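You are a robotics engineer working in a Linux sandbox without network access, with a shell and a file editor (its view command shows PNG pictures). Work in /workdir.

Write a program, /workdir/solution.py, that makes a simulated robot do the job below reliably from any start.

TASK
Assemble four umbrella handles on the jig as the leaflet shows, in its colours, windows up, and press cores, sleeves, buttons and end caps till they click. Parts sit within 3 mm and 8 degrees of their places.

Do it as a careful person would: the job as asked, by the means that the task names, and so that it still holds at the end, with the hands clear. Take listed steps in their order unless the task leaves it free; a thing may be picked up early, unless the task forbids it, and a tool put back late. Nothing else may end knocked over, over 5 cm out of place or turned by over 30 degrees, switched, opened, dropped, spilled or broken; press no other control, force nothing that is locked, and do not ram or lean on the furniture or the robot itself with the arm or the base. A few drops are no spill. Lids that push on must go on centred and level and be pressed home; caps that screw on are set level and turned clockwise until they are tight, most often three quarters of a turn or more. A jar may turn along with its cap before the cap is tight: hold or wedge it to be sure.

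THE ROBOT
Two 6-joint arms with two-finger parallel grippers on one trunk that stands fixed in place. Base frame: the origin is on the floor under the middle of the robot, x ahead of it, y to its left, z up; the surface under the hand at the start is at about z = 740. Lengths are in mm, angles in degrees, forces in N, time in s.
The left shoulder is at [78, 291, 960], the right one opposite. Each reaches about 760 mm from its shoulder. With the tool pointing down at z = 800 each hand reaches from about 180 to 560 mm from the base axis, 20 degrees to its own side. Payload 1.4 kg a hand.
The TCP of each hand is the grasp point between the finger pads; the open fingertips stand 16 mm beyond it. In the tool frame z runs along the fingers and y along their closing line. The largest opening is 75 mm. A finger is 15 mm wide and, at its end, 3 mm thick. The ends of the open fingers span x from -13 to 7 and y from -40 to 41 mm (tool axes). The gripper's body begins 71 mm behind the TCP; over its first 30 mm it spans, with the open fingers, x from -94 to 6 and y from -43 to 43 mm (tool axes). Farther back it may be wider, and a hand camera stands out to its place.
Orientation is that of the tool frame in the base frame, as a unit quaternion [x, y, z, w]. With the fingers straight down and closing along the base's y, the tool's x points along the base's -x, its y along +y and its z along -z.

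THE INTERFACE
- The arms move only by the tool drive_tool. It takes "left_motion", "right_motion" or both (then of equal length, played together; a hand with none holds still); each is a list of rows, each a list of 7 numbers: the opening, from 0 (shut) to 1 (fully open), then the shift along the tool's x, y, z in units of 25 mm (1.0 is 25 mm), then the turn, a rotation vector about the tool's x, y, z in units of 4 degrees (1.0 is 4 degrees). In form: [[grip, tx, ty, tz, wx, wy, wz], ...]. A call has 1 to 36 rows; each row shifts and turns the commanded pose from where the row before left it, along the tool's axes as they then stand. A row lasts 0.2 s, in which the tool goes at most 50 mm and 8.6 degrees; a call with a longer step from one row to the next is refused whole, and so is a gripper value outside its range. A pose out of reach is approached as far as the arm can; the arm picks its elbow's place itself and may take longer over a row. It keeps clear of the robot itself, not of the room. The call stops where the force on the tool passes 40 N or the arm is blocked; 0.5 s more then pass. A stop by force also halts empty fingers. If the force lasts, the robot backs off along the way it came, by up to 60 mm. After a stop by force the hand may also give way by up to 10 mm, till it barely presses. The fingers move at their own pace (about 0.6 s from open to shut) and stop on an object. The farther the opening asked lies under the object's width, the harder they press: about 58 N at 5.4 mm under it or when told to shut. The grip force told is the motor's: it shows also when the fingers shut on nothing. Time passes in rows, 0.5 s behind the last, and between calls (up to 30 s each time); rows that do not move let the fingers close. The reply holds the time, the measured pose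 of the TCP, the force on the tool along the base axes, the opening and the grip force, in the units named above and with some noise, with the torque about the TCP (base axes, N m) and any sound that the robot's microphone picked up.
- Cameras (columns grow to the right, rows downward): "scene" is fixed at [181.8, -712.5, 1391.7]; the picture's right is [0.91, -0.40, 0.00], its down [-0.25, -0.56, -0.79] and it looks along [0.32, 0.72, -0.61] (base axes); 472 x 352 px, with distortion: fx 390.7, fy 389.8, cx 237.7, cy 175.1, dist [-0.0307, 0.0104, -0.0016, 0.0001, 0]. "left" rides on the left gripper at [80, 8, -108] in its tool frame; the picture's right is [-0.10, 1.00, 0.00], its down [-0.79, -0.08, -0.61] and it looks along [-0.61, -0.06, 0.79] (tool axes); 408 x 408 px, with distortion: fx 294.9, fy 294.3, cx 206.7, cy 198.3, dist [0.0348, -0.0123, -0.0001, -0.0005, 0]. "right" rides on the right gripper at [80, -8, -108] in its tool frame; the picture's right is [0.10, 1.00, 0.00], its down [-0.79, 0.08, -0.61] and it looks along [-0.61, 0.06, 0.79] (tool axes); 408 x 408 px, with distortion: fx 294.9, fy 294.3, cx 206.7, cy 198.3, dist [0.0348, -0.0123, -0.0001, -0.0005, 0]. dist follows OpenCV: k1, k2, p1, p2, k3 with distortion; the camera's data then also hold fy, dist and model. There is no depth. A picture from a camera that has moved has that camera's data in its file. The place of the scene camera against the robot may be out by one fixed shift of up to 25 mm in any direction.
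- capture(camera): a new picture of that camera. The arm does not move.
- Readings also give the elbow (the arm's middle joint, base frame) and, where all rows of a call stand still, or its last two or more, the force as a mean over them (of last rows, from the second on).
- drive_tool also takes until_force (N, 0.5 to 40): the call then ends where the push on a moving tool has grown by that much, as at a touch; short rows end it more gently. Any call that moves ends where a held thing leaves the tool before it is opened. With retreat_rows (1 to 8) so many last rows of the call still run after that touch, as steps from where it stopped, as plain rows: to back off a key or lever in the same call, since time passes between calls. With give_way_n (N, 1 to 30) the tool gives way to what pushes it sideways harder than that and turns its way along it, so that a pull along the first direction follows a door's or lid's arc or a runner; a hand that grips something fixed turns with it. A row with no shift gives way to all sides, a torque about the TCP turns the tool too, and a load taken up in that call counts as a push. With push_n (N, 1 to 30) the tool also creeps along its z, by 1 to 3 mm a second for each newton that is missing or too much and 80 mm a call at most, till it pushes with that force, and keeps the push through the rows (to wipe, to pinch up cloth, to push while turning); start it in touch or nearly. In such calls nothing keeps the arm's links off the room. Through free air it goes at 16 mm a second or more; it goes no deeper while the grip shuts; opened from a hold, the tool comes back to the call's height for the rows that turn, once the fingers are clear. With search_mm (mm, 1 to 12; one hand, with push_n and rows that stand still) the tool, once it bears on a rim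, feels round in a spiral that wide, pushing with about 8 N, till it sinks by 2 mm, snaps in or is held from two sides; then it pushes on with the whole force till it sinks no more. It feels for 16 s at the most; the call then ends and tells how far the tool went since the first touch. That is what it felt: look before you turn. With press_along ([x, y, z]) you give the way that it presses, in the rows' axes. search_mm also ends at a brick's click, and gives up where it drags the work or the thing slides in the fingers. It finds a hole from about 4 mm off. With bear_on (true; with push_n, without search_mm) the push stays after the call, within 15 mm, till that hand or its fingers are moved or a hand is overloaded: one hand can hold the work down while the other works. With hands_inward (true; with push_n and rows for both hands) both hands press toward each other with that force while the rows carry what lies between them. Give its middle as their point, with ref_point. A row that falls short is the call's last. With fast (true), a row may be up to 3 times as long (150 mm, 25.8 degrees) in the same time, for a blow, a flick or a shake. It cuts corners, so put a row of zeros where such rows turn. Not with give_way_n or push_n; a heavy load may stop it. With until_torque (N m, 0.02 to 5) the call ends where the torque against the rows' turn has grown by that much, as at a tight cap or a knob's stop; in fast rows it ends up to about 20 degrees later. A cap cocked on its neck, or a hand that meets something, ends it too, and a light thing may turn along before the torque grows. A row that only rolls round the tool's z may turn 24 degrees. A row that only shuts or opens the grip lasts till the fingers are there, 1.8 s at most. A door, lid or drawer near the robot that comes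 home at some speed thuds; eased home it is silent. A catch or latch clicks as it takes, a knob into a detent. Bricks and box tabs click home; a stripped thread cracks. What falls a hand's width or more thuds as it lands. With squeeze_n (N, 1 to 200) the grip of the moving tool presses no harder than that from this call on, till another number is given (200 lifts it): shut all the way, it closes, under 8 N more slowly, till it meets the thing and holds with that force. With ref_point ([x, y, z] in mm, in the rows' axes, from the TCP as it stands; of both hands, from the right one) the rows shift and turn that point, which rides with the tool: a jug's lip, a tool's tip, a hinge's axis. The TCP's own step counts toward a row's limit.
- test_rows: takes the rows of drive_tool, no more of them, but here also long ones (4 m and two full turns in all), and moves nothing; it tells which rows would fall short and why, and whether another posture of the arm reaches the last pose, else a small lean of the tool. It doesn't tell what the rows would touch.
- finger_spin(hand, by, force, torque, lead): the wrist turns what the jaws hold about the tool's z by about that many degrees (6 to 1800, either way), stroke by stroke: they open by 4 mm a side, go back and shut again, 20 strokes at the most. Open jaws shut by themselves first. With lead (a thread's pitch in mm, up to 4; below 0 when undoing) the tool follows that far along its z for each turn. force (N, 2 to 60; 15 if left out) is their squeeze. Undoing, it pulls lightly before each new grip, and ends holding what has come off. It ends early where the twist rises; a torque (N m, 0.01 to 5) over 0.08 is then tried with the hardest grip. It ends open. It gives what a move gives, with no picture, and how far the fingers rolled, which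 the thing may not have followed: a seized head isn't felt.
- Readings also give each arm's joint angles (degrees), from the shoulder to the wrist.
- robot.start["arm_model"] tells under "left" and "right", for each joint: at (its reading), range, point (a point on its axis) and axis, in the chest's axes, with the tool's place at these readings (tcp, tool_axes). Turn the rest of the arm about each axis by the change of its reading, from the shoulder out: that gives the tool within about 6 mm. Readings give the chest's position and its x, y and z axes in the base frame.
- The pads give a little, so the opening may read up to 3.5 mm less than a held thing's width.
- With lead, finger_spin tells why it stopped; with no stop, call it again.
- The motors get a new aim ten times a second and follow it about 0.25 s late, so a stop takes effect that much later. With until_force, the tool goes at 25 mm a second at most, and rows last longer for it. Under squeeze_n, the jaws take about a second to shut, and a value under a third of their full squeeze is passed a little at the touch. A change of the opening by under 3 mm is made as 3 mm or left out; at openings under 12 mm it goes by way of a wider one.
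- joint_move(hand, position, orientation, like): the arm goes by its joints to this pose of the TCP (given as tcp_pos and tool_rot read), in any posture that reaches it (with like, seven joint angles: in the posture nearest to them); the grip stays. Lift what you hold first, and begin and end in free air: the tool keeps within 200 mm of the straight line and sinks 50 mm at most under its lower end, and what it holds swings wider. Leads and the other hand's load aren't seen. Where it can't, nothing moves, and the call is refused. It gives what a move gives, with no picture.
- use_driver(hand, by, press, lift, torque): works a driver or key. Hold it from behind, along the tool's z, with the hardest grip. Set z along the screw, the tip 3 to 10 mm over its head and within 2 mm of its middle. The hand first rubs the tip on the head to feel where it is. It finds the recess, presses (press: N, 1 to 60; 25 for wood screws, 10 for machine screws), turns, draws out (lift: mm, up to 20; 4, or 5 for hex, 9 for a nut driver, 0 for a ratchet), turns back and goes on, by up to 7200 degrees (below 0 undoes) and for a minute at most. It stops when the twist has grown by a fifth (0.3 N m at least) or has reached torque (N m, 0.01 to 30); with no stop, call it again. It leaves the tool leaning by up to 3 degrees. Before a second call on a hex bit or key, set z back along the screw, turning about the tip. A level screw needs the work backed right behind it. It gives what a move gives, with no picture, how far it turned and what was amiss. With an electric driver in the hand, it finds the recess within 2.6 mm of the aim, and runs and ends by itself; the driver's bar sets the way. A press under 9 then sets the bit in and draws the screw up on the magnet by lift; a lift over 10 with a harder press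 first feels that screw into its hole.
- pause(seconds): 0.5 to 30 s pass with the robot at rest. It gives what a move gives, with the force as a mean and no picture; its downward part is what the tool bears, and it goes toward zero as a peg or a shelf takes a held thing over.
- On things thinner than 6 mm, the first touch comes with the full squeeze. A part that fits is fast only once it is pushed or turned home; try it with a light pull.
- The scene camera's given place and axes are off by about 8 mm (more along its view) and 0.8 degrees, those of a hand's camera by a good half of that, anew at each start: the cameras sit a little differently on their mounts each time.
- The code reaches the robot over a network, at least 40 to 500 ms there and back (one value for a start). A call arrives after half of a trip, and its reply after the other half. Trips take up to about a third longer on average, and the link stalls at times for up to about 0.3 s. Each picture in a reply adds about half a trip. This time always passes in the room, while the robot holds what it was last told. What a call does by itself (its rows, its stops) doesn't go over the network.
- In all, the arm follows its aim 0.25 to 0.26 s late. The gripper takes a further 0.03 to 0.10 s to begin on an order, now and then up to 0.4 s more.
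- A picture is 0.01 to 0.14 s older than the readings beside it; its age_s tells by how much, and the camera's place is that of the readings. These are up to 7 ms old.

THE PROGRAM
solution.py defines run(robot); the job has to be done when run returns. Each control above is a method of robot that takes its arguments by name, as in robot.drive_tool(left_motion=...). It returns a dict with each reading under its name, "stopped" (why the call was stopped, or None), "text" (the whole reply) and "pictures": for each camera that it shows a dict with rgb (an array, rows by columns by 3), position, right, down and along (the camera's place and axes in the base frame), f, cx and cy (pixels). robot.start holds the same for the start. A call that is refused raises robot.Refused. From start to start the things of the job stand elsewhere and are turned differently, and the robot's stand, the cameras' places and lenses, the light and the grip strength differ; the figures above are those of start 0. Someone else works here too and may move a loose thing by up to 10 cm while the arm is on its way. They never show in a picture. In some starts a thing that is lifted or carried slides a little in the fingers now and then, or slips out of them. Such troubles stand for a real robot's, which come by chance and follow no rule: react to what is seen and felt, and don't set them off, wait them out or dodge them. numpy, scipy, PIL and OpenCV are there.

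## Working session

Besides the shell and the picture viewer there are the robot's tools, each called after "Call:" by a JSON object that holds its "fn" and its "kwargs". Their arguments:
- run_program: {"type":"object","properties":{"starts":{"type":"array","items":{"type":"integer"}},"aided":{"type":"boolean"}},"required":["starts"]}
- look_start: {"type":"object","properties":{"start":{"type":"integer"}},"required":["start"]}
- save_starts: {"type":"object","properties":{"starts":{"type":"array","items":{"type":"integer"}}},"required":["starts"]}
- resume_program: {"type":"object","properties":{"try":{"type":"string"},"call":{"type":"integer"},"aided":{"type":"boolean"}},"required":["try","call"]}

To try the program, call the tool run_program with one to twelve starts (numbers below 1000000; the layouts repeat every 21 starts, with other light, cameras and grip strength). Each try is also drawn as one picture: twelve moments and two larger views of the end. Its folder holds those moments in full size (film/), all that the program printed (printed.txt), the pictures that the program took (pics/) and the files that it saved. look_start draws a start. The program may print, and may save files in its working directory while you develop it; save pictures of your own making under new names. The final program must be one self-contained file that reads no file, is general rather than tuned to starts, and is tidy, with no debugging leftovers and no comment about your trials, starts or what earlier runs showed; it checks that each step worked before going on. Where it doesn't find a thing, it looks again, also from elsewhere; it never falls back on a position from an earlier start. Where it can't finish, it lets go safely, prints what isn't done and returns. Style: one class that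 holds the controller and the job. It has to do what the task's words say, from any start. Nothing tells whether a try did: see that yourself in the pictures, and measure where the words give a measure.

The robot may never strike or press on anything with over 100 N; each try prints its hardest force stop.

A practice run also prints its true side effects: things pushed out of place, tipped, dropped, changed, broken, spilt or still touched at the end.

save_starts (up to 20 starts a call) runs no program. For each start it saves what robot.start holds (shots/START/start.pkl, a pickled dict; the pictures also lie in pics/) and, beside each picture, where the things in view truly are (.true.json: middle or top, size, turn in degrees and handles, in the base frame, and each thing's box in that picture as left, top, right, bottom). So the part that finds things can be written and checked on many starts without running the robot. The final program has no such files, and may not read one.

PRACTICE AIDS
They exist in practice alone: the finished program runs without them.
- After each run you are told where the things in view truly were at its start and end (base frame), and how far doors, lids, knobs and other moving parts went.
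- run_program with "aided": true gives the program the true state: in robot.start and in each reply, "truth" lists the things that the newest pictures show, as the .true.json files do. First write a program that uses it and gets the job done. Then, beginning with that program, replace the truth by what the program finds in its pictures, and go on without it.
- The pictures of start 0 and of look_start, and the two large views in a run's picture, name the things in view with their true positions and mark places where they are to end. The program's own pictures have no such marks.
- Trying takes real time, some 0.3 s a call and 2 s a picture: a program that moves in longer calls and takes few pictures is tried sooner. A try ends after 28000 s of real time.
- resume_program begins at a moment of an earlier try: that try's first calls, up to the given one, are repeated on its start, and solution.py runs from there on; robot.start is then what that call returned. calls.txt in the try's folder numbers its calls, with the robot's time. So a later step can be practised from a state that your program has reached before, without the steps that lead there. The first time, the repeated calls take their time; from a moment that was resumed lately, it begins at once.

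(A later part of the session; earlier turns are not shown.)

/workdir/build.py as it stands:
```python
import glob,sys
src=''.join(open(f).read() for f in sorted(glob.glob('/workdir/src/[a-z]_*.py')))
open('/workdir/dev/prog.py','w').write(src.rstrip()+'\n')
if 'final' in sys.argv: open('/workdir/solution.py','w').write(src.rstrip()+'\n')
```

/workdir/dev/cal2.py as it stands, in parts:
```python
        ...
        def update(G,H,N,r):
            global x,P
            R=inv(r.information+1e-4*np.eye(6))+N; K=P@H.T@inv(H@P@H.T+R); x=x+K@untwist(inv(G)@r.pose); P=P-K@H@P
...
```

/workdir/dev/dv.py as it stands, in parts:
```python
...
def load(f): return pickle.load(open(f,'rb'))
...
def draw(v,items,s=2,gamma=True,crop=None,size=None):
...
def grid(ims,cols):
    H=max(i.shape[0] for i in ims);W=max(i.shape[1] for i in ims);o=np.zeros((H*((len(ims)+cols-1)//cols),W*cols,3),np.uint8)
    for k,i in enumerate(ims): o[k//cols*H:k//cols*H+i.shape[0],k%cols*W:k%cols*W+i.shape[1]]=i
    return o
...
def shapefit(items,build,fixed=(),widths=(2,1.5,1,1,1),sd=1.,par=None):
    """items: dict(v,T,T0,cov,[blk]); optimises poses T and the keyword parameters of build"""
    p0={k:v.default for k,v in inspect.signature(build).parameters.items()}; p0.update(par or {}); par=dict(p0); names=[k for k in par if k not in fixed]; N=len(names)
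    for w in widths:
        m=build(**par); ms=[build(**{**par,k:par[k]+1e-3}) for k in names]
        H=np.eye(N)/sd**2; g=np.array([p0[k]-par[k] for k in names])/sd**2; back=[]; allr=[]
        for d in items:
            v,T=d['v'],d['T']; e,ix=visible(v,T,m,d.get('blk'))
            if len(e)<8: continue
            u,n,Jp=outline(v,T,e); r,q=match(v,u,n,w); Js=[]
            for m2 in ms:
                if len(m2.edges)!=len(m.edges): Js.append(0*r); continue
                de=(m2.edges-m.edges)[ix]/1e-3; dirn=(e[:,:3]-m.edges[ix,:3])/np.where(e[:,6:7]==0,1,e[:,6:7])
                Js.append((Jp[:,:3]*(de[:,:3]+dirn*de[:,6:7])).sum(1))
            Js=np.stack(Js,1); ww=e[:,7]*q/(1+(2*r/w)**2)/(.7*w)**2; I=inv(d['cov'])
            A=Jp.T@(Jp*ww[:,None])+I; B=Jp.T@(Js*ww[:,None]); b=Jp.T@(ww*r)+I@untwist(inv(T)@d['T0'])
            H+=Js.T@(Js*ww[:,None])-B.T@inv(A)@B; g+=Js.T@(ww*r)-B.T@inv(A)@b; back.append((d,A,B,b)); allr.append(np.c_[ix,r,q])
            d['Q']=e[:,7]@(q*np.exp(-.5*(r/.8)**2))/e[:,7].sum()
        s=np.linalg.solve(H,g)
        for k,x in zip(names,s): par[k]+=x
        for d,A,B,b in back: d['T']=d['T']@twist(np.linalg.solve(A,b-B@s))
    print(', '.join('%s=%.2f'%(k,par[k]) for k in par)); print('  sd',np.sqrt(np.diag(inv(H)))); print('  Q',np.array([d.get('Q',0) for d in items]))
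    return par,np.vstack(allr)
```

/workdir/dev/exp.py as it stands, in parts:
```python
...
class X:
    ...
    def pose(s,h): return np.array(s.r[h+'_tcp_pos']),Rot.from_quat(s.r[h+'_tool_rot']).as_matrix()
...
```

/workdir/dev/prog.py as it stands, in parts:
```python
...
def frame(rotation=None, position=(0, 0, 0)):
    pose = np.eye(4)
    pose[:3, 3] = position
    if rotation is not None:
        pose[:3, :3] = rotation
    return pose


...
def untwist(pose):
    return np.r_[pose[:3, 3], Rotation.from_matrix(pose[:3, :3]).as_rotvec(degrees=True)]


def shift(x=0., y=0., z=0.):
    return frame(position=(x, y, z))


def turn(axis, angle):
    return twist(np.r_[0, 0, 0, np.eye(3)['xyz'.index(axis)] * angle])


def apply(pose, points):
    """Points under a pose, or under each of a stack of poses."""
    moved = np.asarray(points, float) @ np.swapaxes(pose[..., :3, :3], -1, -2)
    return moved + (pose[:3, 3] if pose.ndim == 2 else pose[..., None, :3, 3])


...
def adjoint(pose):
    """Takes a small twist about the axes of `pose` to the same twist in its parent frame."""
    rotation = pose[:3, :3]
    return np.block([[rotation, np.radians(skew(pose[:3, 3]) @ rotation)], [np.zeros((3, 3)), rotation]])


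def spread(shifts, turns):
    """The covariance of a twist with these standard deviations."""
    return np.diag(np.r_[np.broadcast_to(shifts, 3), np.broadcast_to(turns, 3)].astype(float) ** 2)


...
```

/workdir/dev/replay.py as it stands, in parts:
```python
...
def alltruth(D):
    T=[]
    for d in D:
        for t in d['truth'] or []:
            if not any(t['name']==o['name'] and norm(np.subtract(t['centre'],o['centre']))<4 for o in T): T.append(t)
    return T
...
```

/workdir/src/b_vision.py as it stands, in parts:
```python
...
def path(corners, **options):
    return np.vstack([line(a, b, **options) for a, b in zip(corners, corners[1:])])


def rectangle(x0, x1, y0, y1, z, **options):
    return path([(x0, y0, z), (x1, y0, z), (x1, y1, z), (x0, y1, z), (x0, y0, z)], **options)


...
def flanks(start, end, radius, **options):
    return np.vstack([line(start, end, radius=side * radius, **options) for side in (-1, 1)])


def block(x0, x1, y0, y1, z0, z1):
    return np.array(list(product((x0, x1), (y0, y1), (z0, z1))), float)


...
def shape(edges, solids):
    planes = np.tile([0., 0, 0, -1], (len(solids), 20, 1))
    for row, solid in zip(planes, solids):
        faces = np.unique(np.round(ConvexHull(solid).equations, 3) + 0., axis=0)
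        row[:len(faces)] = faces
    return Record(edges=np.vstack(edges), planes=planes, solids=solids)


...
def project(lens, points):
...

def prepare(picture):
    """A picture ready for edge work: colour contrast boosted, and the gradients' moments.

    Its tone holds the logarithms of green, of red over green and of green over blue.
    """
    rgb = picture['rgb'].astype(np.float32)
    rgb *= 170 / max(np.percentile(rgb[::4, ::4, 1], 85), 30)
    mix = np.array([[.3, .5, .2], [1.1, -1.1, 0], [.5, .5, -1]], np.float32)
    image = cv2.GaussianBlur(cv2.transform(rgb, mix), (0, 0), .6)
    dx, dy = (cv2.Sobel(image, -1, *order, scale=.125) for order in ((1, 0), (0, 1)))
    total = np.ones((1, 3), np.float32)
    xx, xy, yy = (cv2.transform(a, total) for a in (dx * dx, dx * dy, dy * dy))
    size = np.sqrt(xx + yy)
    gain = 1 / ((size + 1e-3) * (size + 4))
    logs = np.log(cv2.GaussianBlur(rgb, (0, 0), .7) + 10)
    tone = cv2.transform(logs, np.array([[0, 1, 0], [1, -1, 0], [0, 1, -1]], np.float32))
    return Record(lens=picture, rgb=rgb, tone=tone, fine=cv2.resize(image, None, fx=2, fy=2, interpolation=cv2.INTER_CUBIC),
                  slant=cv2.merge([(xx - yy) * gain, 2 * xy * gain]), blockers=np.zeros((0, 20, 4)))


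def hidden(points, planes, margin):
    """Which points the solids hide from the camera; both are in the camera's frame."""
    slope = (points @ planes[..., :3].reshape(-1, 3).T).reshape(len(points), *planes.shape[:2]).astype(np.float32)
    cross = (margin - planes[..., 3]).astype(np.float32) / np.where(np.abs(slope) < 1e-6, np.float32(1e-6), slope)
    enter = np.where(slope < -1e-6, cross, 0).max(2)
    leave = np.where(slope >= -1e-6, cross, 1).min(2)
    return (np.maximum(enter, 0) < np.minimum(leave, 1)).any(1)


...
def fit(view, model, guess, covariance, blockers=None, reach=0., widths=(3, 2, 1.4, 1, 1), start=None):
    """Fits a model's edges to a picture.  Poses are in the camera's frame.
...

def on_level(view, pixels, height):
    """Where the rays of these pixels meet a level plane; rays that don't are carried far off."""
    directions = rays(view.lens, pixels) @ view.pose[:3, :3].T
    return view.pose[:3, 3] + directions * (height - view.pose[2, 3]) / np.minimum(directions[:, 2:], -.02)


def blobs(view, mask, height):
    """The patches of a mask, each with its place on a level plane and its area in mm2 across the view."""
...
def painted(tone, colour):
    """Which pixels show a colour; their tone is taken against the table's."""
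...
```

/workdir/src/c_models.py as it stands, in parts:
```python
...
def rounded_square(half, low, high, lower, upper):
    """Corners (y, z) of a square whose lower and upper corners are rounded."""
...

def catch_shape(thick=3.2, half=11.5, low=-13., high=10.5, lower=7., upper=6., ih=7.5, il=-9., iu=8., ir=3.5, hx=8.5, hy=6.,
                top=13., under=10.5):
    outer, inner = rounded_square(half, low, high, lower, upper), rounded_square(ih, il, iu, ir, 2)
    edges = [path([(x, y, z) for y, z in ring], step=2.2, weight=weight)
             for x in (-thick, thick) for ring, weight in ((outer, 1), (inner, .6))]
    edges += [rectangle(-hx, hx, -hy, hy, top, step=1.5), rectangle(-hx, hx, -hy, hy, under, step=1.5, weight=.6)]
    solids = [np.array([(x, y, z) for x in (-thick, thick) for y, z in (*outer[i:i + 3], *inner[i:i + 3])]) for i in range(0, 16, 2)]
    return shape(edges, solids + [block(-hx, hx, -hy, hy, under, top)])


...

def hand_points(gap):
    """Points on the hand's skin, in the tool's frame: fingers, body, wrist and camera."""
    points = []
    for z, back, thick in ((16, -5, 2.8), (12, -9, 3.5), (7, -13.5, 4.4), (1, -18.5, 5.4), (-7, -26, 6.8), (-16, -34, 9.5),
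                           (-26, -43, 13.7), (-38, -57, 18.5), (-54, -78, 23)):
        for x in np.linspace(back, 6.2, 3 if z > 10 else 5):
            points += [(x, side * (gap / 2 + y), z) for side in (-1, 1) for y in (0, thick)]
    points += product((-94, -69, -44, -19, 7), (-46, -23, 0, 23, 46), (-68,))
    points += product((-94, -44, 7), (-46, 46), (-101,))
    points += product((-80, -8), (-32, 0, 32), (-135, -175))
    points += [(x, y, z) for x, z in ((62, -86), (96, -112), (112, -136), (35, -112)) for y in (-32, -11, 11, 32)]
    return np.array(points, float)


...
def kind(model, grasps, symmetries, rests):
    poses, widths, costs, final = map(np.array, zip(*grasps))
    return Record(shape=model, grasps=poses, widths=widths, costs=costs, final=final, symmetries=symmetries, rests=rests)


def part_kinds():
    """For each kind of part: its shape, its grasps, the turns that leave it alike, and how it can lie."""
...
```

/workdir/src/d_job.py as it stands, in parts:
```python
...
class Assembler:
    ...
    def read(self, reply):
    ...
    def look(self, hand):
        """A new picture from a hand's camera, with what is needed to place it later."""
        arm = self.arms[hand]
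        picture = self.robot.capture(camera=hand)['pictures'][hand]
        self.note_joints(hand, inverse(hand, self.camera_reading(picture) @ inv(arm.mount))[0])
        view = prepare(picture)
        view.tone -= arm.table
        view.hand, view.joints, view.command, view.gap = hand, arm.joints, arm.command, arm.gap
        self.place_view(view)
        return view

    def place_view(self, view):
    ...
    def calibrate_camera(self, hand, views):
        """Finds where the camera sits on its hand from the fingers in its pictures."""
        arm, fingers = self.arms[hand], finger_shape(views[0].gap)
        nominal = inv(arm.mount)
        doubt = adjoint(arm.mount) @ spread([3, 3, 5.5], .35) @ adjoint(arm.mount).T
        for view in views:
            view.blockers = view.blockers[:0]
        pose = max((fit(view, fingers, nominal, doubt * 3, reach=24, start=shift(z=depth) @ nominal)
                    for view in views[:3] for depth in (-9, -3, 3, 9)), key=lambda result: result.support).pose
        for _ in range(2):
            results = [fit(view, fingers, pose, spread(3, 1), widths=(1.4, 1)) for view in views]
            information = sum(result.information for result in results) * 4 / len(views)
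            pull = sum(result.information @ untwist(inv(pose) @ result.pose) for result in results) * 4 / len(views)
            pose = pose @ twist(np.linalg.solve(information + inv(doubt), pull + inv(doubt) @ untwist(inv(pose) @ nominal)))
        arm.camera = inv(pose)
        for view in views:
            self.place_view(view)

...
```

View /workdir/tmp/a.png

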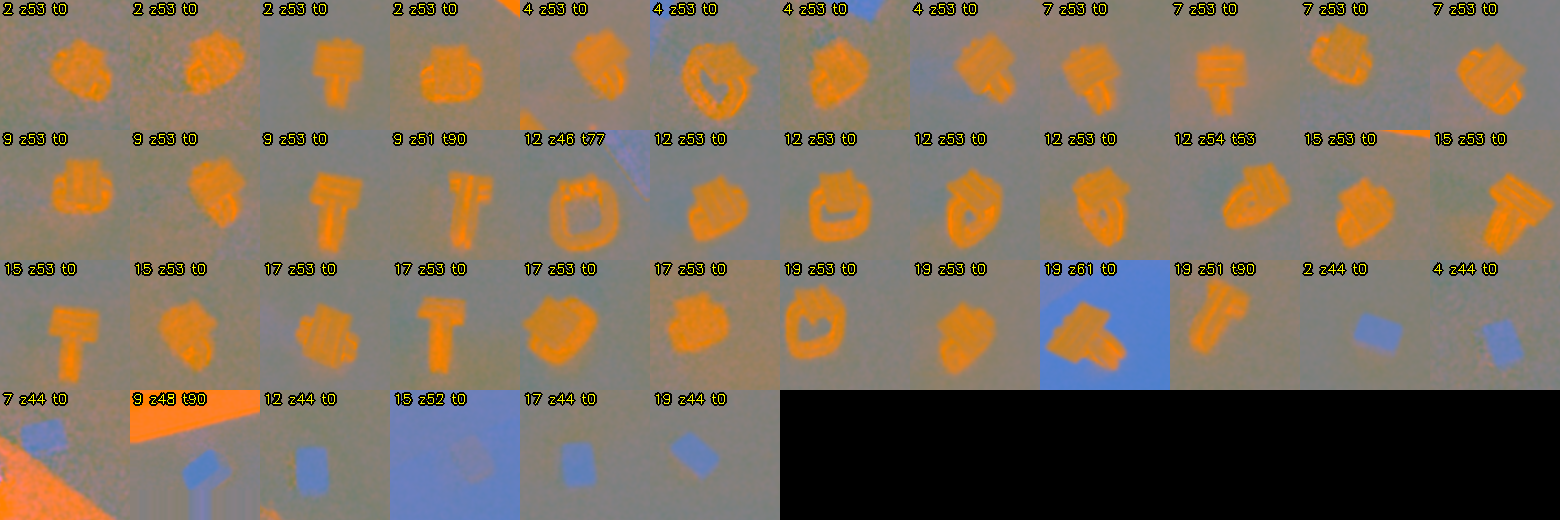

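```bash
cd /workdir && python - <<'EOF'
p='/workdir/src/b_vision.py'; s=open(p).read()
a=s.index("def prepare("); b=s.index("def hidden(")
s=s[:a]+'''def prepare(picture, table):
    """A picture in which the table is mid grey; `table` is its tone as the camera gives it.

    A tone holds the logarithms of green, of red over green and of green over blue.
    """
    rgb = picture['rgb'].astype(np.float32)
    rgb *= 170 / max(np.percentile(rgb[::4, ::4, 1], 85), 30)
    logs = np.log(cv2.GaussianBlur(rgb, (0, 0), .7) + 10)
    tone = cv2.transform(logs, np.float32([[0, 1, 0], [1, -1, 0], [0, 1, -1]])) - np.float32(table)
    rgb *= np.exp(np.float32([-1.07 * table[1], 0, 1.07 * table[2]]))
    return sharpen(Record(lens=picture, rgb=rgb, tone=tone, blockers=np.zeros((0, 20, 4))), 1., 1.)


def sharpen(view, light, colour):
    """The view ready for edge work, with these weights on brightness and on colour."""
    mix = np.float32([[.3, .5, .2], [1.1, -1.1, 0], [.5, .5, -1]]) * np.float32([[light], [colour], [colour]])
    image = cv2.GaussianBlur(cv2.transform(view.rgb, mix), (0, 0), .6)
    dx, dy = (cv2.Sobel(image, -1, *order, scale=.125) for order in ((1, 0), (0, 1)))
    xx, xy, yy = (cv2.transform(a, np.ones((1, 3), np.float32)) for a in (dx * dx, dx * dy, dy * dy))
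    size = np.sqrt(xx + yy)
    gain = 1 / ((size + 1e-3) * (size + 4))
    fine = cv2.resize(image, None, fx=2, fy=2, interpolation=cv2.INTER_CUBIC)
    return Record(**{**vars(view), 'fine': fine, 'slant': cv2.merge([(xx - yy) * gain, 2 * xy * gain])})


'''+s[b:]
s=s.replace('''def on_level(''','''def silhouette(view, pose, model, window):
    """The mask of a model in a window (left, top, size) of a picture."""
    mask = np.zeros((window[2], window[2]), np.uint8)
    corners = np.round(8 * (project(view.lens, apply(pose, np.vstack(model.solids))) - window[:2])).astype(np.int32)
    for solid in np.split(corners, np.cumsum([len(solid) for solid in model.solids])[:-1]):
        cv2.fillConvexPoly(mask, cv2.convexHull(solid), 1, shift=3)
    return mask > 0


def on_level(''')
open(p,'w').write(s)
p='/workdir/src/c_models.py'; s=open(p).read()
a=s.index("def catch_shape("); b=s.index("def hand_points(")
s=s[:a]+'''def catch_shape(thick=3.3, half=11.5, low=-13., high=10.7, lower=8.8, upper=4.9, ih=7.7, il=-9.6, iu=9.7, ir=4.4, hx=8.55, hy=6.25,
                top=13., under=11.):
    outer, inner = rounded_square(half, low, high, lower, upper), rounded_square(ih, il, iu, ir, 2)
    edges = [path([(x, y, z) for y, z in ring], step=2.2, weight=weight)
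             for x in (-thick, thick) for ring, weight in ((outer, 1), (inner, .6))]
    edges += [rectangle(-hx, hx, -hy, hy, top, step=1.5), rectangle(-hx, hx, -hy, hy, under, step=1.5, weight=.6)]
    solids = [np.array([(x, y, z) for x in (-thick, thick) for y, z in (*outer[i:i + 3], *inner[i:i + 3])]) for i in range(0, 16, 2)]
    return shape(edges, solids + [block(-hx, hx, -hy, hy, under, top)])


def button_shape(hx=8.4, hy=6., hz=4.2, radius=1.2):
    inner = np.array([hx, hy, hz]) - radius
    corners = block(*np.c_[-inner, inner].ravel())
    edges = [flanks(a, b, radius, step=1.3) for a, b in product(corners, corners) if (a < b).sum() == (a != b).sum() == 1]
    box = inner + .8 * radius
    return shape(edges, [block(*np.c_[-box, box].ravel())])


'''+s[b:]
open(p,'w').write(s)
p='/workdir/src/d_job.py'; s=open(p).read()
s=s.replace("""        view = prepare(picture)
        view.tone -= arm.table
""","""        view = prepare(picture, arm.table)
""")
s=s.replace("""        for view in views:
            view.tone -= middle
""","""        for view in views:
            vars(view).update(vars(prepare(view.lens, self.arms[hand].table)))
            self.place_view(view)
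""")
open(p,'w').write(s)
EOF
python build.py; cat > tmp/f6.py <<'EOF'
import sys;sys.path.insert(0,'/workdir/dev')
from dv import *
O=load('/workdir/tmp/small.pkl'); K=part_kinds()
def colour_mask(v,colour):
    if colour=='beige':
        y=v.tone[...,2]; bg=cv2.medianBlur(np.clip(y*400+20,20,50).astype(np.uint8),61).astype(np.float32)/400-.05
        t=v.tone.copy(); t[...,2]-=bg; t[...,1]-=.5*bg
        return painted(t,colour)
    return painted(v.tone,colour)
def recognise(v,kind,mask,pixel,floor,w):
    ys,xs=np.nonzero(mask); size=int(2.2*max(np.ptp(xs),np.ptp(ys)))+10; win=np.array([int(pixel[0]-size/2),int(pixel[1]-size/2),size])
    m=np.zeros((size,size),bool); m[ys-win[1],xs-win[0]]=True; C=inv(v.pose); H=[]
    def iou(T): 
        s=silhouette(v,T,kind.shape,win); return (s&m).sum()/(s|m).sum(),s
    for ri,rest in enumerate(kind.rests):
        p=on_level(v,pixel,floor+rest[2,3])[0]
        for yaw in range(0,180 if (ri==0 or len(kind.symmetries)>2) else 360,15):
            T=C@shift(p[0],p[1],floor)@turn('z',yaw)@rest; s=iou(T)[1]
            if not s.any(): continue
            yy,xx=np.nonzero(s); d=(pixel-win[:2]-[xx.mean(),yy.mean()])*T[2,3]/v.lens['f']; T=shift(*d)@T
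            H.append((iou(T)[0],ri,T))
    H.sort(key=lambda h:-h[0]); R=[]; vs=sharpen(v,*w)
    for i0,ri,T in H[:5]:
        A=adjoint(inv(frame((v.pose@T)[:3,:3]))); cov=A@spread([6,6,2.5],[1.5,1.5,10])@A.T
        r=fit(vs,kind.shape,T,cov,widths=(2.5,2,1.4,1,1)); r.iou=iou(r.pose)[0]; r.rest=ri; r.T0=T; r.cov=cov; r.v=vs; r.score=r.iou+.4*r.quality; R.append(r)
    return max(R,key=lambda r:r.score)
items={'catch':[],'button':[]}; ims=[]
for o in O:
    t=o['t']; k=t['name'].split()[-1]; col=t['name'].split()[0]; v=prepare(o['pic'],o['table']); v.pose=o['pose']; v.blockers=o['blockers']
    B=[b for b in blobs(v,colour_mask(v,col),746) if norm(b.pixel-o['u'])<30 and 60<b.area<900]
    if not B: print('none',o['s'],t['name'],t['centre'],o['z']); continue
    b=min(B,key=lambda b:norm(b.pixel-o['u'])); t0=time.time()
    r=recognise(v,K[k],b.mask,b.pixel,t['foot_top_z'][0],(.35,3.5) if col in('beige','white') else (.7,1)); T=v.pose@r.pose
    ye=(np.degrees(np.arctan2(T[1,0],T[0,0]))-t['yaw']+90)%180-90; tilt=np.degrees(np.arccos(abs(T[2,2])))
    bad=abs(tilt-min(t['tilt'],180-t['tilt']))>10 or (t['tilt']==0 and abs(ye)>5) or r.iou<.7
    if bad: print(o['s'],t['name'],t['centre'],t['tilt'],'z%.0f area %.0f iou %.2f Q %.2f rest %d yaw err %.1f'%(o['z'],b.area,r.iou,r.quality,r.rest,ye),T[:3,3]-t['centre'],'%.2fs'%(time.time()-t0))
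    else: items[k].append(dict(v=r.v,T=r.pose,T0=r.T0,cov=r.cov,iou=r.iou,Q=r.quality,ye=ye if t['tilt']==0 else 0,dz=T[2,3]-t['centre'][2],o=o))
for k,I in items.items(): print(k,len(I),*['%s %.2f+-%.2f'%(n,np.mean([d[n] for d in I]),np.std([d[n] for d in I])) for n in('iou','Q','ye','dz')])
if 'fit' in sys.argv:
    I=[d for d in items['catch'] if d['o']['z']<215]; par,_=shapefit(I,catch_shape,fixed=('half','low'),widths=(1.5,1.2,1,1,1))
    cv2.imwrite('/workdir/tmp/a.png',grid([draw(d['v'],[(d['T'],catch_shape(**par))],s=d['T'][2,3]/45,size=200,gamma=False) for d in I[::2][:24]],8))
    I=[d for d in items['button'] if d['o']['z']<215]; par,_=shapefit(I,button_shape,fixed=('hy',),widths=(1.5,1.2,1,1,1))
EOF
python tmp/f6.py fit | cut -c1-220
```

```text
2 white button [425.0, -346.0, 744.0] 0 z224 area 150 iou 0.71 Q 0.60 rest 1 yaw err 2.0 [-3.14 -4.73 -0.61] 0.06s
2 white button [425.0, -346.0, 744.0] 0 z200 area 144 iou 0.66 Q 0.58 rest 1 yaw err 4.8 [-4.07 -5.54  0.39] 0.07s
2 yellow button [275.0, -289.0, 744.0] 0 z226 area 192 iou 0.85 Q 0.70 rest 1 yaw err 0.9 [-6.02 -4.67  2.  ] 0.06s
2 beige catch [276.0, -138.0, 753.0] 0 z217 area 305 iou 0.65 Q 0.51 rest 0 yaw err 3.1 [-4.9 -3.9 -2.3] 0.08s
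2 beige catch [276.0, -138.0, 753.0] 0 z195 area 304 iou 0.65 Q 0.31 rest 0 yaw err -14.7 [-3.15 -1.49 -4.27] 0.09s
2 black button [310.0, -46.0, 744.0] 0 z221 area 152 iou 0.67 Q 0.63 rest 1 yaw err 0.0 [-4.8  -4.59 -0.62] 0.06s
2 black button [310.0, -46.0, 744.0] 0 z197 area 157 iou 0.71 Q 0.64 rest 1 yaw err -0.8 [-5.31 -4.7   0.27] 0.06s
4 beige catch [387.0, 60.0, 753.0] 0 z200 area 370 iou 0.83 Q 0.50 rest 0 yaw err 5.2 [-4.63 -4.77 -2.81] 0.10s
4 beige catch [387.0, 60.0, 753.0] 0 z220 area 375 iou 0.73 Q 0.45 rest 0 yaw err -5.3 [-4.91 -4.63 -1.12] 0.09s
4 white button [288.0, -401.0, 744.0] 0 z233 area 142 iou 0.72 Q 0.48 rest 2 yaw err 57.6 [-8.88 -0.72  4.26] 0.07s
4 white button [288.0, -401.0, 744.0] 0 z209 area 142 iou 0.71 Q 0.48 rest 2 yaw err 66.7 [-10.48  -0.43   4.44] 0.07s
4 red button [525.0, -363.0, 746.0] 90 z232 area 126 iou 0.69 Q 0.83 rest 1 yaw err -1.6 [-4.1  -2.5  -4.65] 0.06s
4 black button [512.0, -63.0, 752.0] 0 z204 area 350 iou 0.67 Q 0.25 rest 0 yaw err 10.3 [-3.01 -1.55 -1.57] 0.06s
4 yellow button [460.0, -263.0, 754.0] 0 z217 area 208 iou 0.70 Q 0.49 rest 1 yaw err 1.4 [-7.56 -2.05 -0.85] 0.06s
7 beige catch [357.0, 32.0, 753.0] 0 z236 area 361 iou 0.84 Q 0.45 rest 0 yaw err 7.8 [ 0.75  7.63 -0.77] 0.10s
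7 beige catch [302.0, 120.0, 753.0] 0 z245 area 284 iou 0.68 Q 0.65 rest 0 yaw err 0.6 [ 0.07  7.58 -1.74] 0.09s
7 black button [313.0, 201.0, 744.0] 0 z234 area 180 iou 0.80 Q 0.29 rest 2 yaw err -5.8 [-5.   11.27  6.67] 0.06s
7 black button [313.0, 201.0, 744.0] 0 z211 area 174 iou 0.82 Q 0.29 rest 2 yaw err 16.6 [-5.36 10.97  6.96] 0.07s
7 yellow button [406.0, -320.0, 744.0] 0 z255 area 180 iou 0.86 Q 0.41 rest 2 yaw err -60.0 [-1.71  9.25  6.15] 0.06s
7 yellow button [406.0, -320.0, 744.0] 0 z239 area 179 iou 0.82 Q 0.45 rest 2 yaw err -35.0 [-0.98 10.26  4.81] 0.05s
7 yellow button [406.0, -320.0, 744.0] 0 z213 area 184 iou 0.75 Q 0.65 rest 2 yaw err -86.8 [1.98 9.77 1.09] 0.06s
7 red button [488.0, -181.0, 762.0] 0 z232 area 250 iou 0.87 Q 0.58 rest 1 yaw err 2.3 [ 0.74 10.27  2.18] 0.06s
7 red button [488.0, -181.0, 762.0] 0 z212 area 257 iou 0.87 Q 0.59 rest 1 yaw err 0.0 [ 2.03 11.02  2.44] 0.05s
7 white button [321.0, -100.0, 744.0] 0 z230 area 78 iou 0.37 Q 0.27 rest 2 yaw err 36.3 [-2.82 10.82  4.47] 0.04s
7 white button [321.0, -100.0, 744.0] 0 z211 area 131 iou 0.65 Q 0.68 rest 1 yaw err 2.8 [ 0.57 12.12 -2.75] 0.05s
9 red button [468.0, -412.0, 744.0] 0 z219 area 180 iou 0.88 Q 0.36 rest 2 yaw err 0.4 [-10.07  -5.68   7.42] 0.05s
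9 red button [468.0, -412.0, 744.0] 0 z195 area 184 iou 0.86 Q 0.41 rest 2 yaw err -17.0 [-10.5  -6.    7.4] 0.05s
9 white button [354.0, -323.0, 748.0] 90 z237 area 81 iou 0.35 Q 0.49 rest 0 yaw err -12.1 [-0.7  -3.94 -2.  ] 0.05s
9 black button [278.0, -412.0, 744.0] 0 z220 area 168 iou 0.79 Q 0.44 rest 2 yaw err -82.9 [-10.89  -4.65   6.39] 0.05s
9 white button [354.0, -323.0, 748.0] 90 z211 area 81 iou 0.36 Q 0.54 rest 0 yaw err -8.6 [-1.67 -3.76 -1.68] 0.05s
9 black button [278.0, -412.0, 744.0] 0 z194 area 178 iou 0.78 Q 0.41 rest 2 yaw err -87.2 [-11.92  -4.66   7.18] 0.06s
9 yellow button [401.0, -402.0, 744.0] 0 z219 area 176 iou 0.84 Q 0.47 rest 2 yaw err -38.2 [-9.86 -5.58  6.25] 0.06s
9 white button [354.0, -323.0, 748.0] 90 z153 area 99 iou 0.52 Q 0.64 rest 2 yaw err 20.6 [-6.5  -4.24 -2.44] 0.06s
9 white button [354.0, -323.0, 748.0] 90 z216 area 87 iou 0.47 Q 0.53 rest 2 yaw err 76.1 [-6.07 -6.82 -1.82] 0.06s
9 white button [354.0, -323.0, 748.0] 90 z195 area 88 iou 0.47 Q 0.49 rest 2 yaw err 16.6 [-4.79 -6.1  -0.02] 0.06s
12 beige catch [357.0, -424.0, 754.0] 53 z184 area 442 iou 0.82 Q 0.27 rest 0 yaw err -0.8 [-5.59 -7.96 -1.71] 0.09s
12 red button [299.0, -426.0, 744.0] 0 z219 area 182 iou 0.82 Q 0.63 rest 1 yaw err 2.0 [-8.55  0.98  0.84] 0.06s
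12 red button [299.0, -426.0, 744.0] 0 z196 area 186 iou 0.84 Q 0.62 rest 1 yaw err -1.1 [-8.88  1.41  0.3 ] 0.06s
12 white button [251.0, -173.0, 744.0] 0 z233 area 134 iou 0.70 Q 0.66 rest 2 yaw err 70.8 [-7.07  1.41  0.1 ] 0.06s
12 yellow button [261.0, -232.0, 744.0] 0 z223 area 200 iou 0.87 Q 0.62 rest 1 yaw err 1.6 [-8.41  0.02  1.35] 0.07s
12 white button [251.0, -173.0, 744.0] 0 z206 area 130 iou 0.66 Q 0.58 rest 2 yaw err 66.2 [-8.1   0.9   2.23] 0.07s
12 yellow button [261.0, -232.0, 744.0] 0 z196 area 198 iou 0.89 Q 0.59 rest 1 yaw err 0.3 [-8.59 -0.14  1.55] 0.07s
12 white button [251.0, -173.0, 744.0] 0 z221 area 154 iou 0.72 Q 0.72 rest 2 yaw err -9.6 [-6.57  0.69 -0.21] 0.07s
12 yellow button [261.0, -232.0, 744.0] 0 z203 area 198 iou 0.88 Q 0.76 rest 1 yaw err 0.6 [-7.48 -0.34 -0.02] 0.07s
12 white button [251.0, -173.0, 744.0] 0 z198 area 157 iou 0.75 Q 0.73 rest 2 yaw err 22.0 [-7.27  0.63  0.47] 0.07s
12 yellow button [261.0, -232.0, 744.0] 0 z179 area 202 iou 0.89 Q 0.68 rest 1 yaw err -0.0 [-7.81 -0.51 -0.22] 0.07s
none 15 white button [511.0, 114.0, 752.0] 229.23221708383986
15 black button [511.0, 216.0, 752.0] 0 z198 area 456 iou 0.35 Q 0.07 rest 1 yaw err -14.9 [1.41 2.31 1.95] 0.08s
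none 15 white button [511.0, 114.0, 752.0] 207.46372807166202
15 black button [511.0, 216.0, 752.0] 0 z175 area 346 iou 0.67 Q 0.46 rest 0 yaw err 7.2 [-3.93 -3.92  0.38] 0.07s
none 15 white button [511.0, 114.0, 752.0] 241.76574046674546
15 black button [511.0, 216.0, 752.0] 0 z227 area 373 iou 0.69 Q 0.69 rest 0 yaw err -3.3 [-2.39 -5.52 -3.85] 0.06s
none 15 white button [511.0, 114.0, 752.0] 224.95609453324045
15 black button [511.0, 216.0, 752.0] 0 z210 area 370 iou 0.68 Q 0.69 rest 0 yaw err -1.5 [-2.06 -5.06 -3.84] 0.06s
15 red button [537.0, -242.0, 744.0] 0 z231 area 166 iou 0.75 Q 0.55 rest 2 yaw err -64.8 [-10.37  -2.8    4.04] 0.08s
15 red button [537.0, -242.0, 744.0] 0 z211 area 170 iou 0.76 Q 0.53 rest 2 yaw err -61.9 [-10.73  -2.42   2.66] 0.07s
17 black button [421.0, 112.0, 744.0] 0 z241 area 161 iou 0.71 Q 0.64 rest 1 yaw err -0.4 [-4.48  2.63  0.13] 0.07s
17 black button [421.0, 112.0, 744.0] 0 z217 area 169 iou 0.74 Q 0.66 rest 1 yaw err 0.3 [-5.15  2.63  0.5 ] 0.07s
17 red button [484.0, -346.0, 758.0] 50 z210 area 250 iou 0.88 Q 0.55 rest 0 yaw err 16.2 [-0.05  7.27 -6.08] 0.06s
17 white button [461.0, -464.0, 744.0] 0 z227 area 122 iou 0.66 Q 0.69 rest 2 yaw err -58.7 [-1.    2.55  0.27] 0.07s
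17 red button [484.0, -346.0, 758.0] 50 z187 area 256 iou 0.89 Q 0.46 rest 0 yaw err 19.5 [-1.41  7.74 -5.13] 0.07s
17 white button [461.0, -464.0, 744.0] 0 z204 area 145 iou 0.78 Q 0.70 rest 2 yaw err -87.6 [-4.01  3.66 -0.99] 0.07s
17 beige catch [693.0, -387.0, 753.0] 0 z226 area 284 iou 0.68 Q 0.63 rest 0 yaw err 0.6 [ 0.07  3.71 -3.17] 0.08s
17 red button [484.0, -346.0, 758.0] 50 z222 area 230 iou 0.89 Q 0.81 rest 0 yaw err -0.5 [-0.66  4.48 -8.74] 0.06s
17 white button [461.0, -464.0, 744.0] 0 z221 area 102 iou 0.47 Q 0.13 rest 2 yaw err -59.3 [-4.68  6.78  4.5 ] 0.06s
17 red button [484.0, -346.0, 758.0] 50 z208 area 232 iou 0.91 Q 0.80 rest 0 yaw err -1.7 [-1.36  4.43 -8.05] 0.05s
none 17 yellow button [572.0, -104.0, 744.0] 224.83550051616598
none 17 yellow button [572.0, -104.0, 744.0] 196.58909909225827
17 beige catch [348.0, -53.0, 753.0] 0 z224 area 310 iou 0.71 Q 0.28 rest 0 yaw err 16.3 [-3.84  1.12 -1.53] 0.07s
19 red button [316.0, 18.0, 744.0] 0 z223 area 178 iou 0.79 Q 0.69 rest 1 yaw err -1.0 [-1.52  4.74  0.6 ] 0.07s
19 yellow button [259.0, -56.0, 744.0] 0 z242 area 174 iou 0.70 Q 0.40 rest 1 yaw err 8.2 [-0.89  5.13  2.35] 0.07s
19 red button [316.0, 18.0, 744.0] 0 z199 area 181 iou 0.84 Q 0.67 rest 1 yaw err -1.1 [-2.41  5.36  0.53] 0.07s
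19 yellow button [259.0, -56.0, 744.0] 0 z218 area 178 iou 0.71 Q 0.45 rest 1 yaw err 7.1 [-1.72  6.78  3.68] 0.06s
19 beige catch [487.0, 118.0, 761.0] 0 z187 area 338 iou 0.70 Q 0.58 rest 0 yaw err 0.0 [-2.13  5.83 -0.44] 0.08s
19 beige catch [487.0, 118.0, 761.0] 0 z220 area 325 iou 0.61 Q 0.44 rest 0 yaw err -5.0 [-0.87  5.39 -1.5 ] 0.08s
19 beige catch [487.0, 118.0, 761.0] 0 z203 area 344 iou 0.67 Q 0.50 rest 0 yaw err 2.5 [-2.6   5.24 -2.79] 0.08s
19 red button [316.0, 18.0, 744.0] 0 z225 area 179 iou 0.70 Q 0.38 rest 1 yaw err -7.9 [-1.96  7.05  3.14] 0.05s
19 white button [378.0, -378.0, 744.0] 0 z225 area 142 iou 0.64 Q 0.42 rest 1 yaw err 3.6 [1.44 7.61 0.53] 0.06s
19 white button [378.0, -378.0, 744.0] 0 z201 area 136 iou 0.61 Q 0.45 rest 1 yaw err 6.3 [0.89 7.32 0.08] 0.06s
19 yellow button [259.0, -56.0, 744.0] 0 z218 area 202 iou 0.92 Q 0.75 rest 1 yaw err 1.0 [-1.63  6.38 -0.6 ] 0.05s
19 yellow button [259.0, -56.0, 744.0] 0 z196 area 204 iou 0.93 Q 0.73 rest 1 yaw err -0.6 [-2.3   5.94 -0.55] 0.05s
catch 82 iou 0.84+-0.05 Q 0.55+-0.07 ye -0.21+-1.88 dz -1.68+-1.72
button 23 iou 0.81+-0.05 Q 0.70+-0.12 ye 0.04+-2.01 dz -4.60+-1.12
thick=3.39, half=11.50, low=-13.00, high=11.56, lower=9.11, upper=6.02, ih=7.79, il=-10.83, iu=9.20, ir=4.38, hx=8.78, hy=6.50, top=12.07, under=10.67
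  sd [0.02 0.26 0.23 0.37 0.06 0.21 0.24 0.44 0.03 0.02 0.15 0.16]
  Q [0.66 0.65 0.73 0.67 0.68 0.59 0.73 0.67 0.69 0.56 0.61 0.66 0.76 0.65 0.74 0.73 0.74 0.7  0.63 0.69 0.77 0.61 0.65 0.8  0.73 0.72 0.64 0.65 0.8  0.81 0.8  0.73 0.6  0.74 0.8  0.71 0.73 0.63 0.68
 0.62 0.6  0.73 0.61 0.58 0.66 0.63]
hx=8.32, hy=6.00, hz=4.00, radius=1.32
  sd [0.05 0.06 0.07]
  Q [0.87 0.76 0.86 0.9  0.63 0.66 0.83 0.81 0.88 0.7  0.78 0.8  0.71 0.82]
```

View /workdir/tmp/a.png

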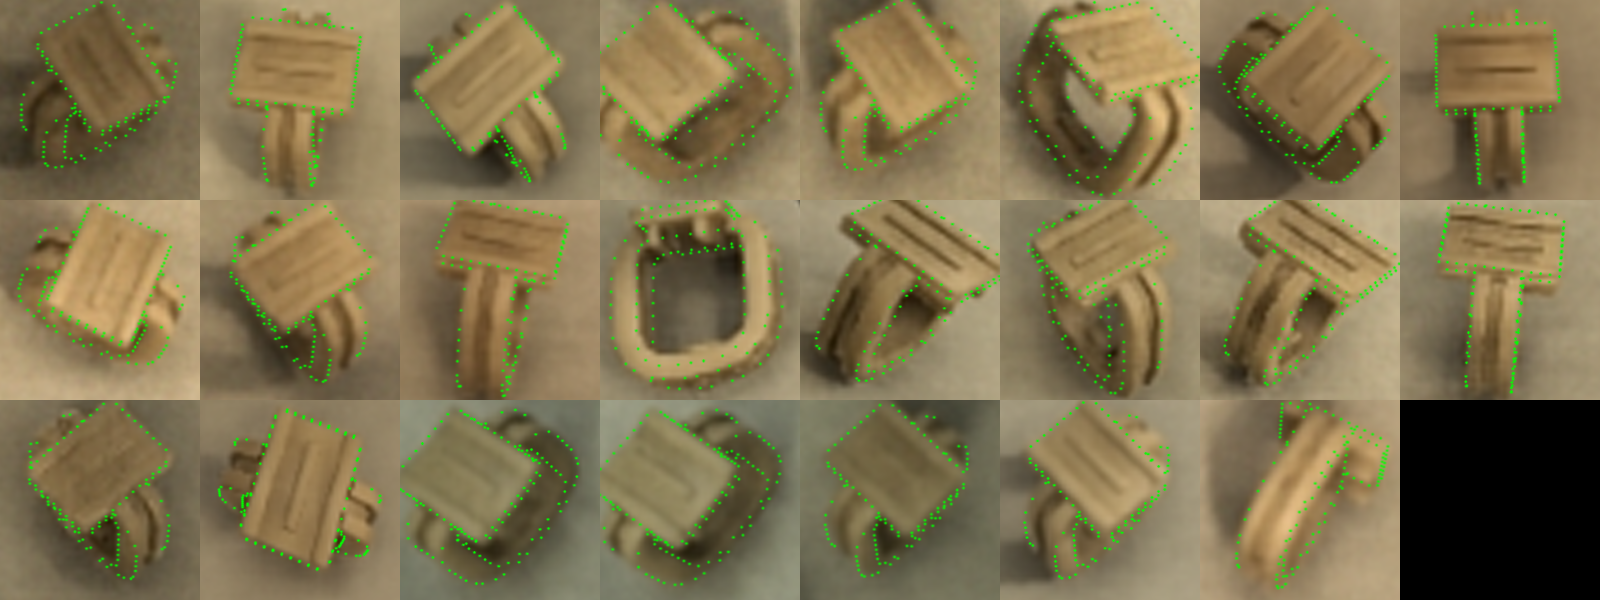

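```bash
cd /workdir && cat > tmp/f7.py <<'EOF'
import sys;sys.path.insert(0,'/workdir/dev')
from dv import *
O=load('/workdir/tmp/small.pkl'); K=part_kinds(); items={'catch':[],'button':[]}
for o in O:
    t=o['t']; k=t['name'].split()[-1]; col=t['name'].split()[0]
    if t['tilt']!=0 or o['z']>225: continue
    v=prepare(o['pic'],o['table']); v.pose=o['pose']; v.blockers=o['blockers']
    B=[b for b in blobs(v,painted(v.tone,col),t['centre'][2]) if norm(b.pixel-o['u'])<30 and 100<b.area<600]
    if not B: continue
    b=min(B,key=lambda b:norm(b.pixel-o['u'])); v=sharpen(v,*((.35,3.5) if col in('beige','white') else (.7,1)))
    T=inv(v.pose)@shift(*b.place)@turn('z',t['yaw']); cov=spread([6,6,2],[.7,.7,1.5])
    r=fit(v,K[k].shape,T,cov,reach=6,widths=(2.5,2,1.4,1,1))
    if r.quality>.4: items[k].append(dict(v=v,T=r.pose,T0=T,cov=cov,o=o,col=col))
for k,B,fx in (('catch',catch_shape,('low',)),('button',button_shape,())):
    I=items[k]; par,_=shapefit(I,B,fixed=fx,widths=(1.5,1.2,1,1,1,1,1),sd=1.5)
    dz=np.array([untwist(inv(d['T0'])@d['T'])[2] for d in I]); print(len(I),dz.mean(),dz.std(),{c:np.mean([z for z,d in zip(dz,I) if d['col']==c]).round(1) for c in set(d['col'] for d in I)})
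EOF
sed -i "s/print('  Q',np.array(\[d.get('Q',0) for d in items\]))/print('  Q',np.percentile([d.get('Q',0) for d in items],[0,10,50,90]))/" dev/dv.py; python tmp/f7.py
```

```text
thick=3.40, half=11.28, low=-13.00, high=11.35, lower=8.71, upper=6.10, ih=7.81, il=-12.16, iu=8.47, ir=3.77, hx=8.80, hy=6.54, top=10.97, under=9.85
  sd [0.02 0.03 0.15 0.2  0.21 0.05 0.18 0.21 0.41 0.02 0.02 0.12 0.13]
  Q [0.54 0.57 0.65 0.73]
64 -0.15935452205088407 0.9852379774657961 {'beige': np.float64(-0.2)}
hx=8.16, hy=5.58, hz=4.12, radius=1.42
  sd [0.02 0.02 0.06 0.06]
  Q [0.63 0.71 0.82 0.93]
52 -0.03081803878798275 0.9375048833720034 {'yellow': np.float64(-0.2), 'red': np.float64(-0.2), 'white': np.float64(-0.6), 'black': np.float64(0.5)}
```

```bash
cd /workdir && cat > tmp/f8.py <<'EOF'
import sys;sys.path.insert(0,'/workdir/dev')
from dv import *
import json
T=[]
for f in sorted(glob.glob('runs/006_start0/cap*')):
    for t in load(f)['truth'] or []:
        if t['name']=='end cap' and t not in T: T.append(t)
print({(tuple(t['centre']),tuple(t['size']),t['tilt']) for t in T})
ims=[]
for i,c in ((28,(283,152)),(28,(194,136)),(29,None),(30,(148,110)),(30,(62,50)),(31,None),(33,(308,115)),(34,None)):
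    d=load(glob.glob(f'runs/006_start0/cap_{i:03d}*')[0]); v=prepare(d['pic'],[5.14,.08,.21])
    ims.append(draw(v,[],s=3.2,size=400,crop=c,gamma=False) if c else draw(v,[],s=.98,gamma=False))
cv2.imwrite('/workdir/tmp/a.png',grid(ims,4))
EOF
python tmp/f8.py
```

```text
set()
```

View /workdir/tmp/a.png

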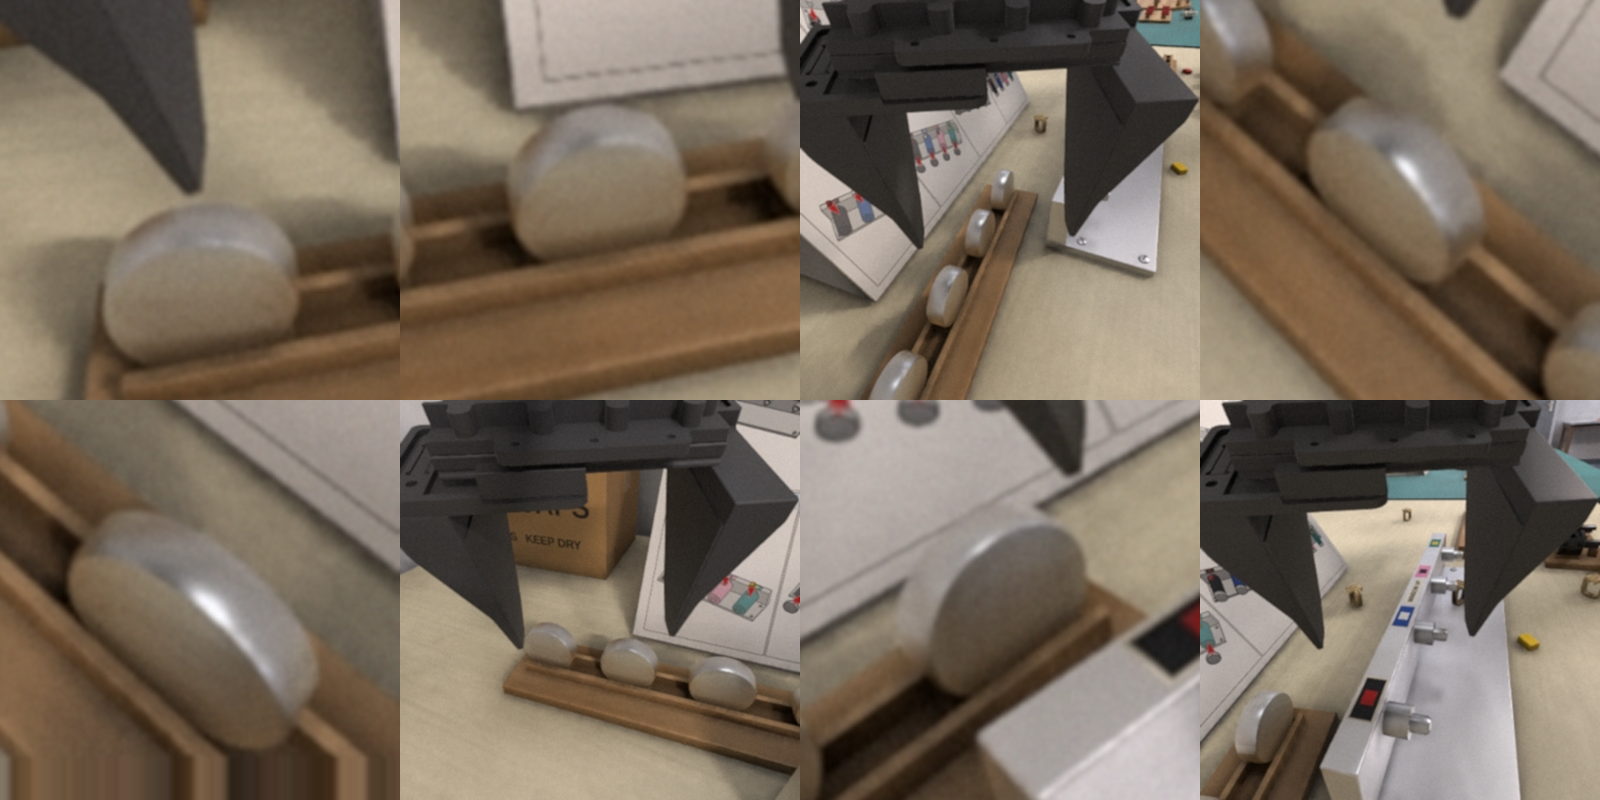

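```bash
cd /workdir && cat > tmp/f9.py <<'EOF'
import sys;sys.path.insert(0,'/workdir/dev')
from replay import *
seen=set()
for s in (2,4,7,9,12,15,17,19):
    T=alltruth([load(f) for f in sorted(glob.glob(f'/workdir/runs/011_start{s}/cap*'))])
    for t in T:
        if t['name'] not in seen and ('holder' in t['name'] or 'cap' in t['name']): seen.add(t['name']); print(t)
    o=[]
    for t in T:
        if 'holder' in t['name']:
            k=t['name'].split()[0]; P=[p['centre'] for p in T if p['name'].endswith(' '+k)]
            F=shift(*t['centre'])@turn('z',t['yaw']); o.append('%s %s %.0f %s'%(k,t['centre'],t['yaw'],apply(inv(F),P)[:,:2].round().tolist() if P else ''))
    print(s,' | '.join(o))
EOF
python tmp/f9.py | cut -c1-420
```

```text
{'name': 'end cap', 'centre': [576.0, 391.0, 770.0], 'size': [40.0, 40.0, 13.0], 'yaw': -132.0, 'tilt': 90, 'foot_top_z': [750.0, 790.0]}
2 
4 
7 
9 
12 
15 
17 
19 
```

```bash
cd /workdir && python - <<'EOF' | cut -c1-250
import json,glob,pickle
seen={}
for f in glob.glob('shots/*/pics/*.true.json'):
    for t in json.load(open(f))['things']:
        if 'holder' in t['name'] or t['name'].split()[-1] not in('catch','core','sleeve','button','cap'): seen.setdefault(t['name'],[]).append((f.split('/')[1],t))
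for f in glob.glob('runs/*/cap*.pkl'):
    for t in pickle.load(open(f,'rb')).get('truth') or []:
        if 'holder' in t['name'] or t['name'].split()[-1] not in('catch','core','sleeve','button','cap'): seen.setdefault(t['name'],[]).append((f.split('/')[1],t))
for k,v in seen.items():
    print(k,len(v),{tuple(t['size']) for _,t in v},{tuple(t['foot_top_z']) for _,t in v}); print('   ',sorted({(s,tuple(t['centre'][:2]),t['yaw']) for s,t in v})[:5])
EOF
```

```text
(no output)
```

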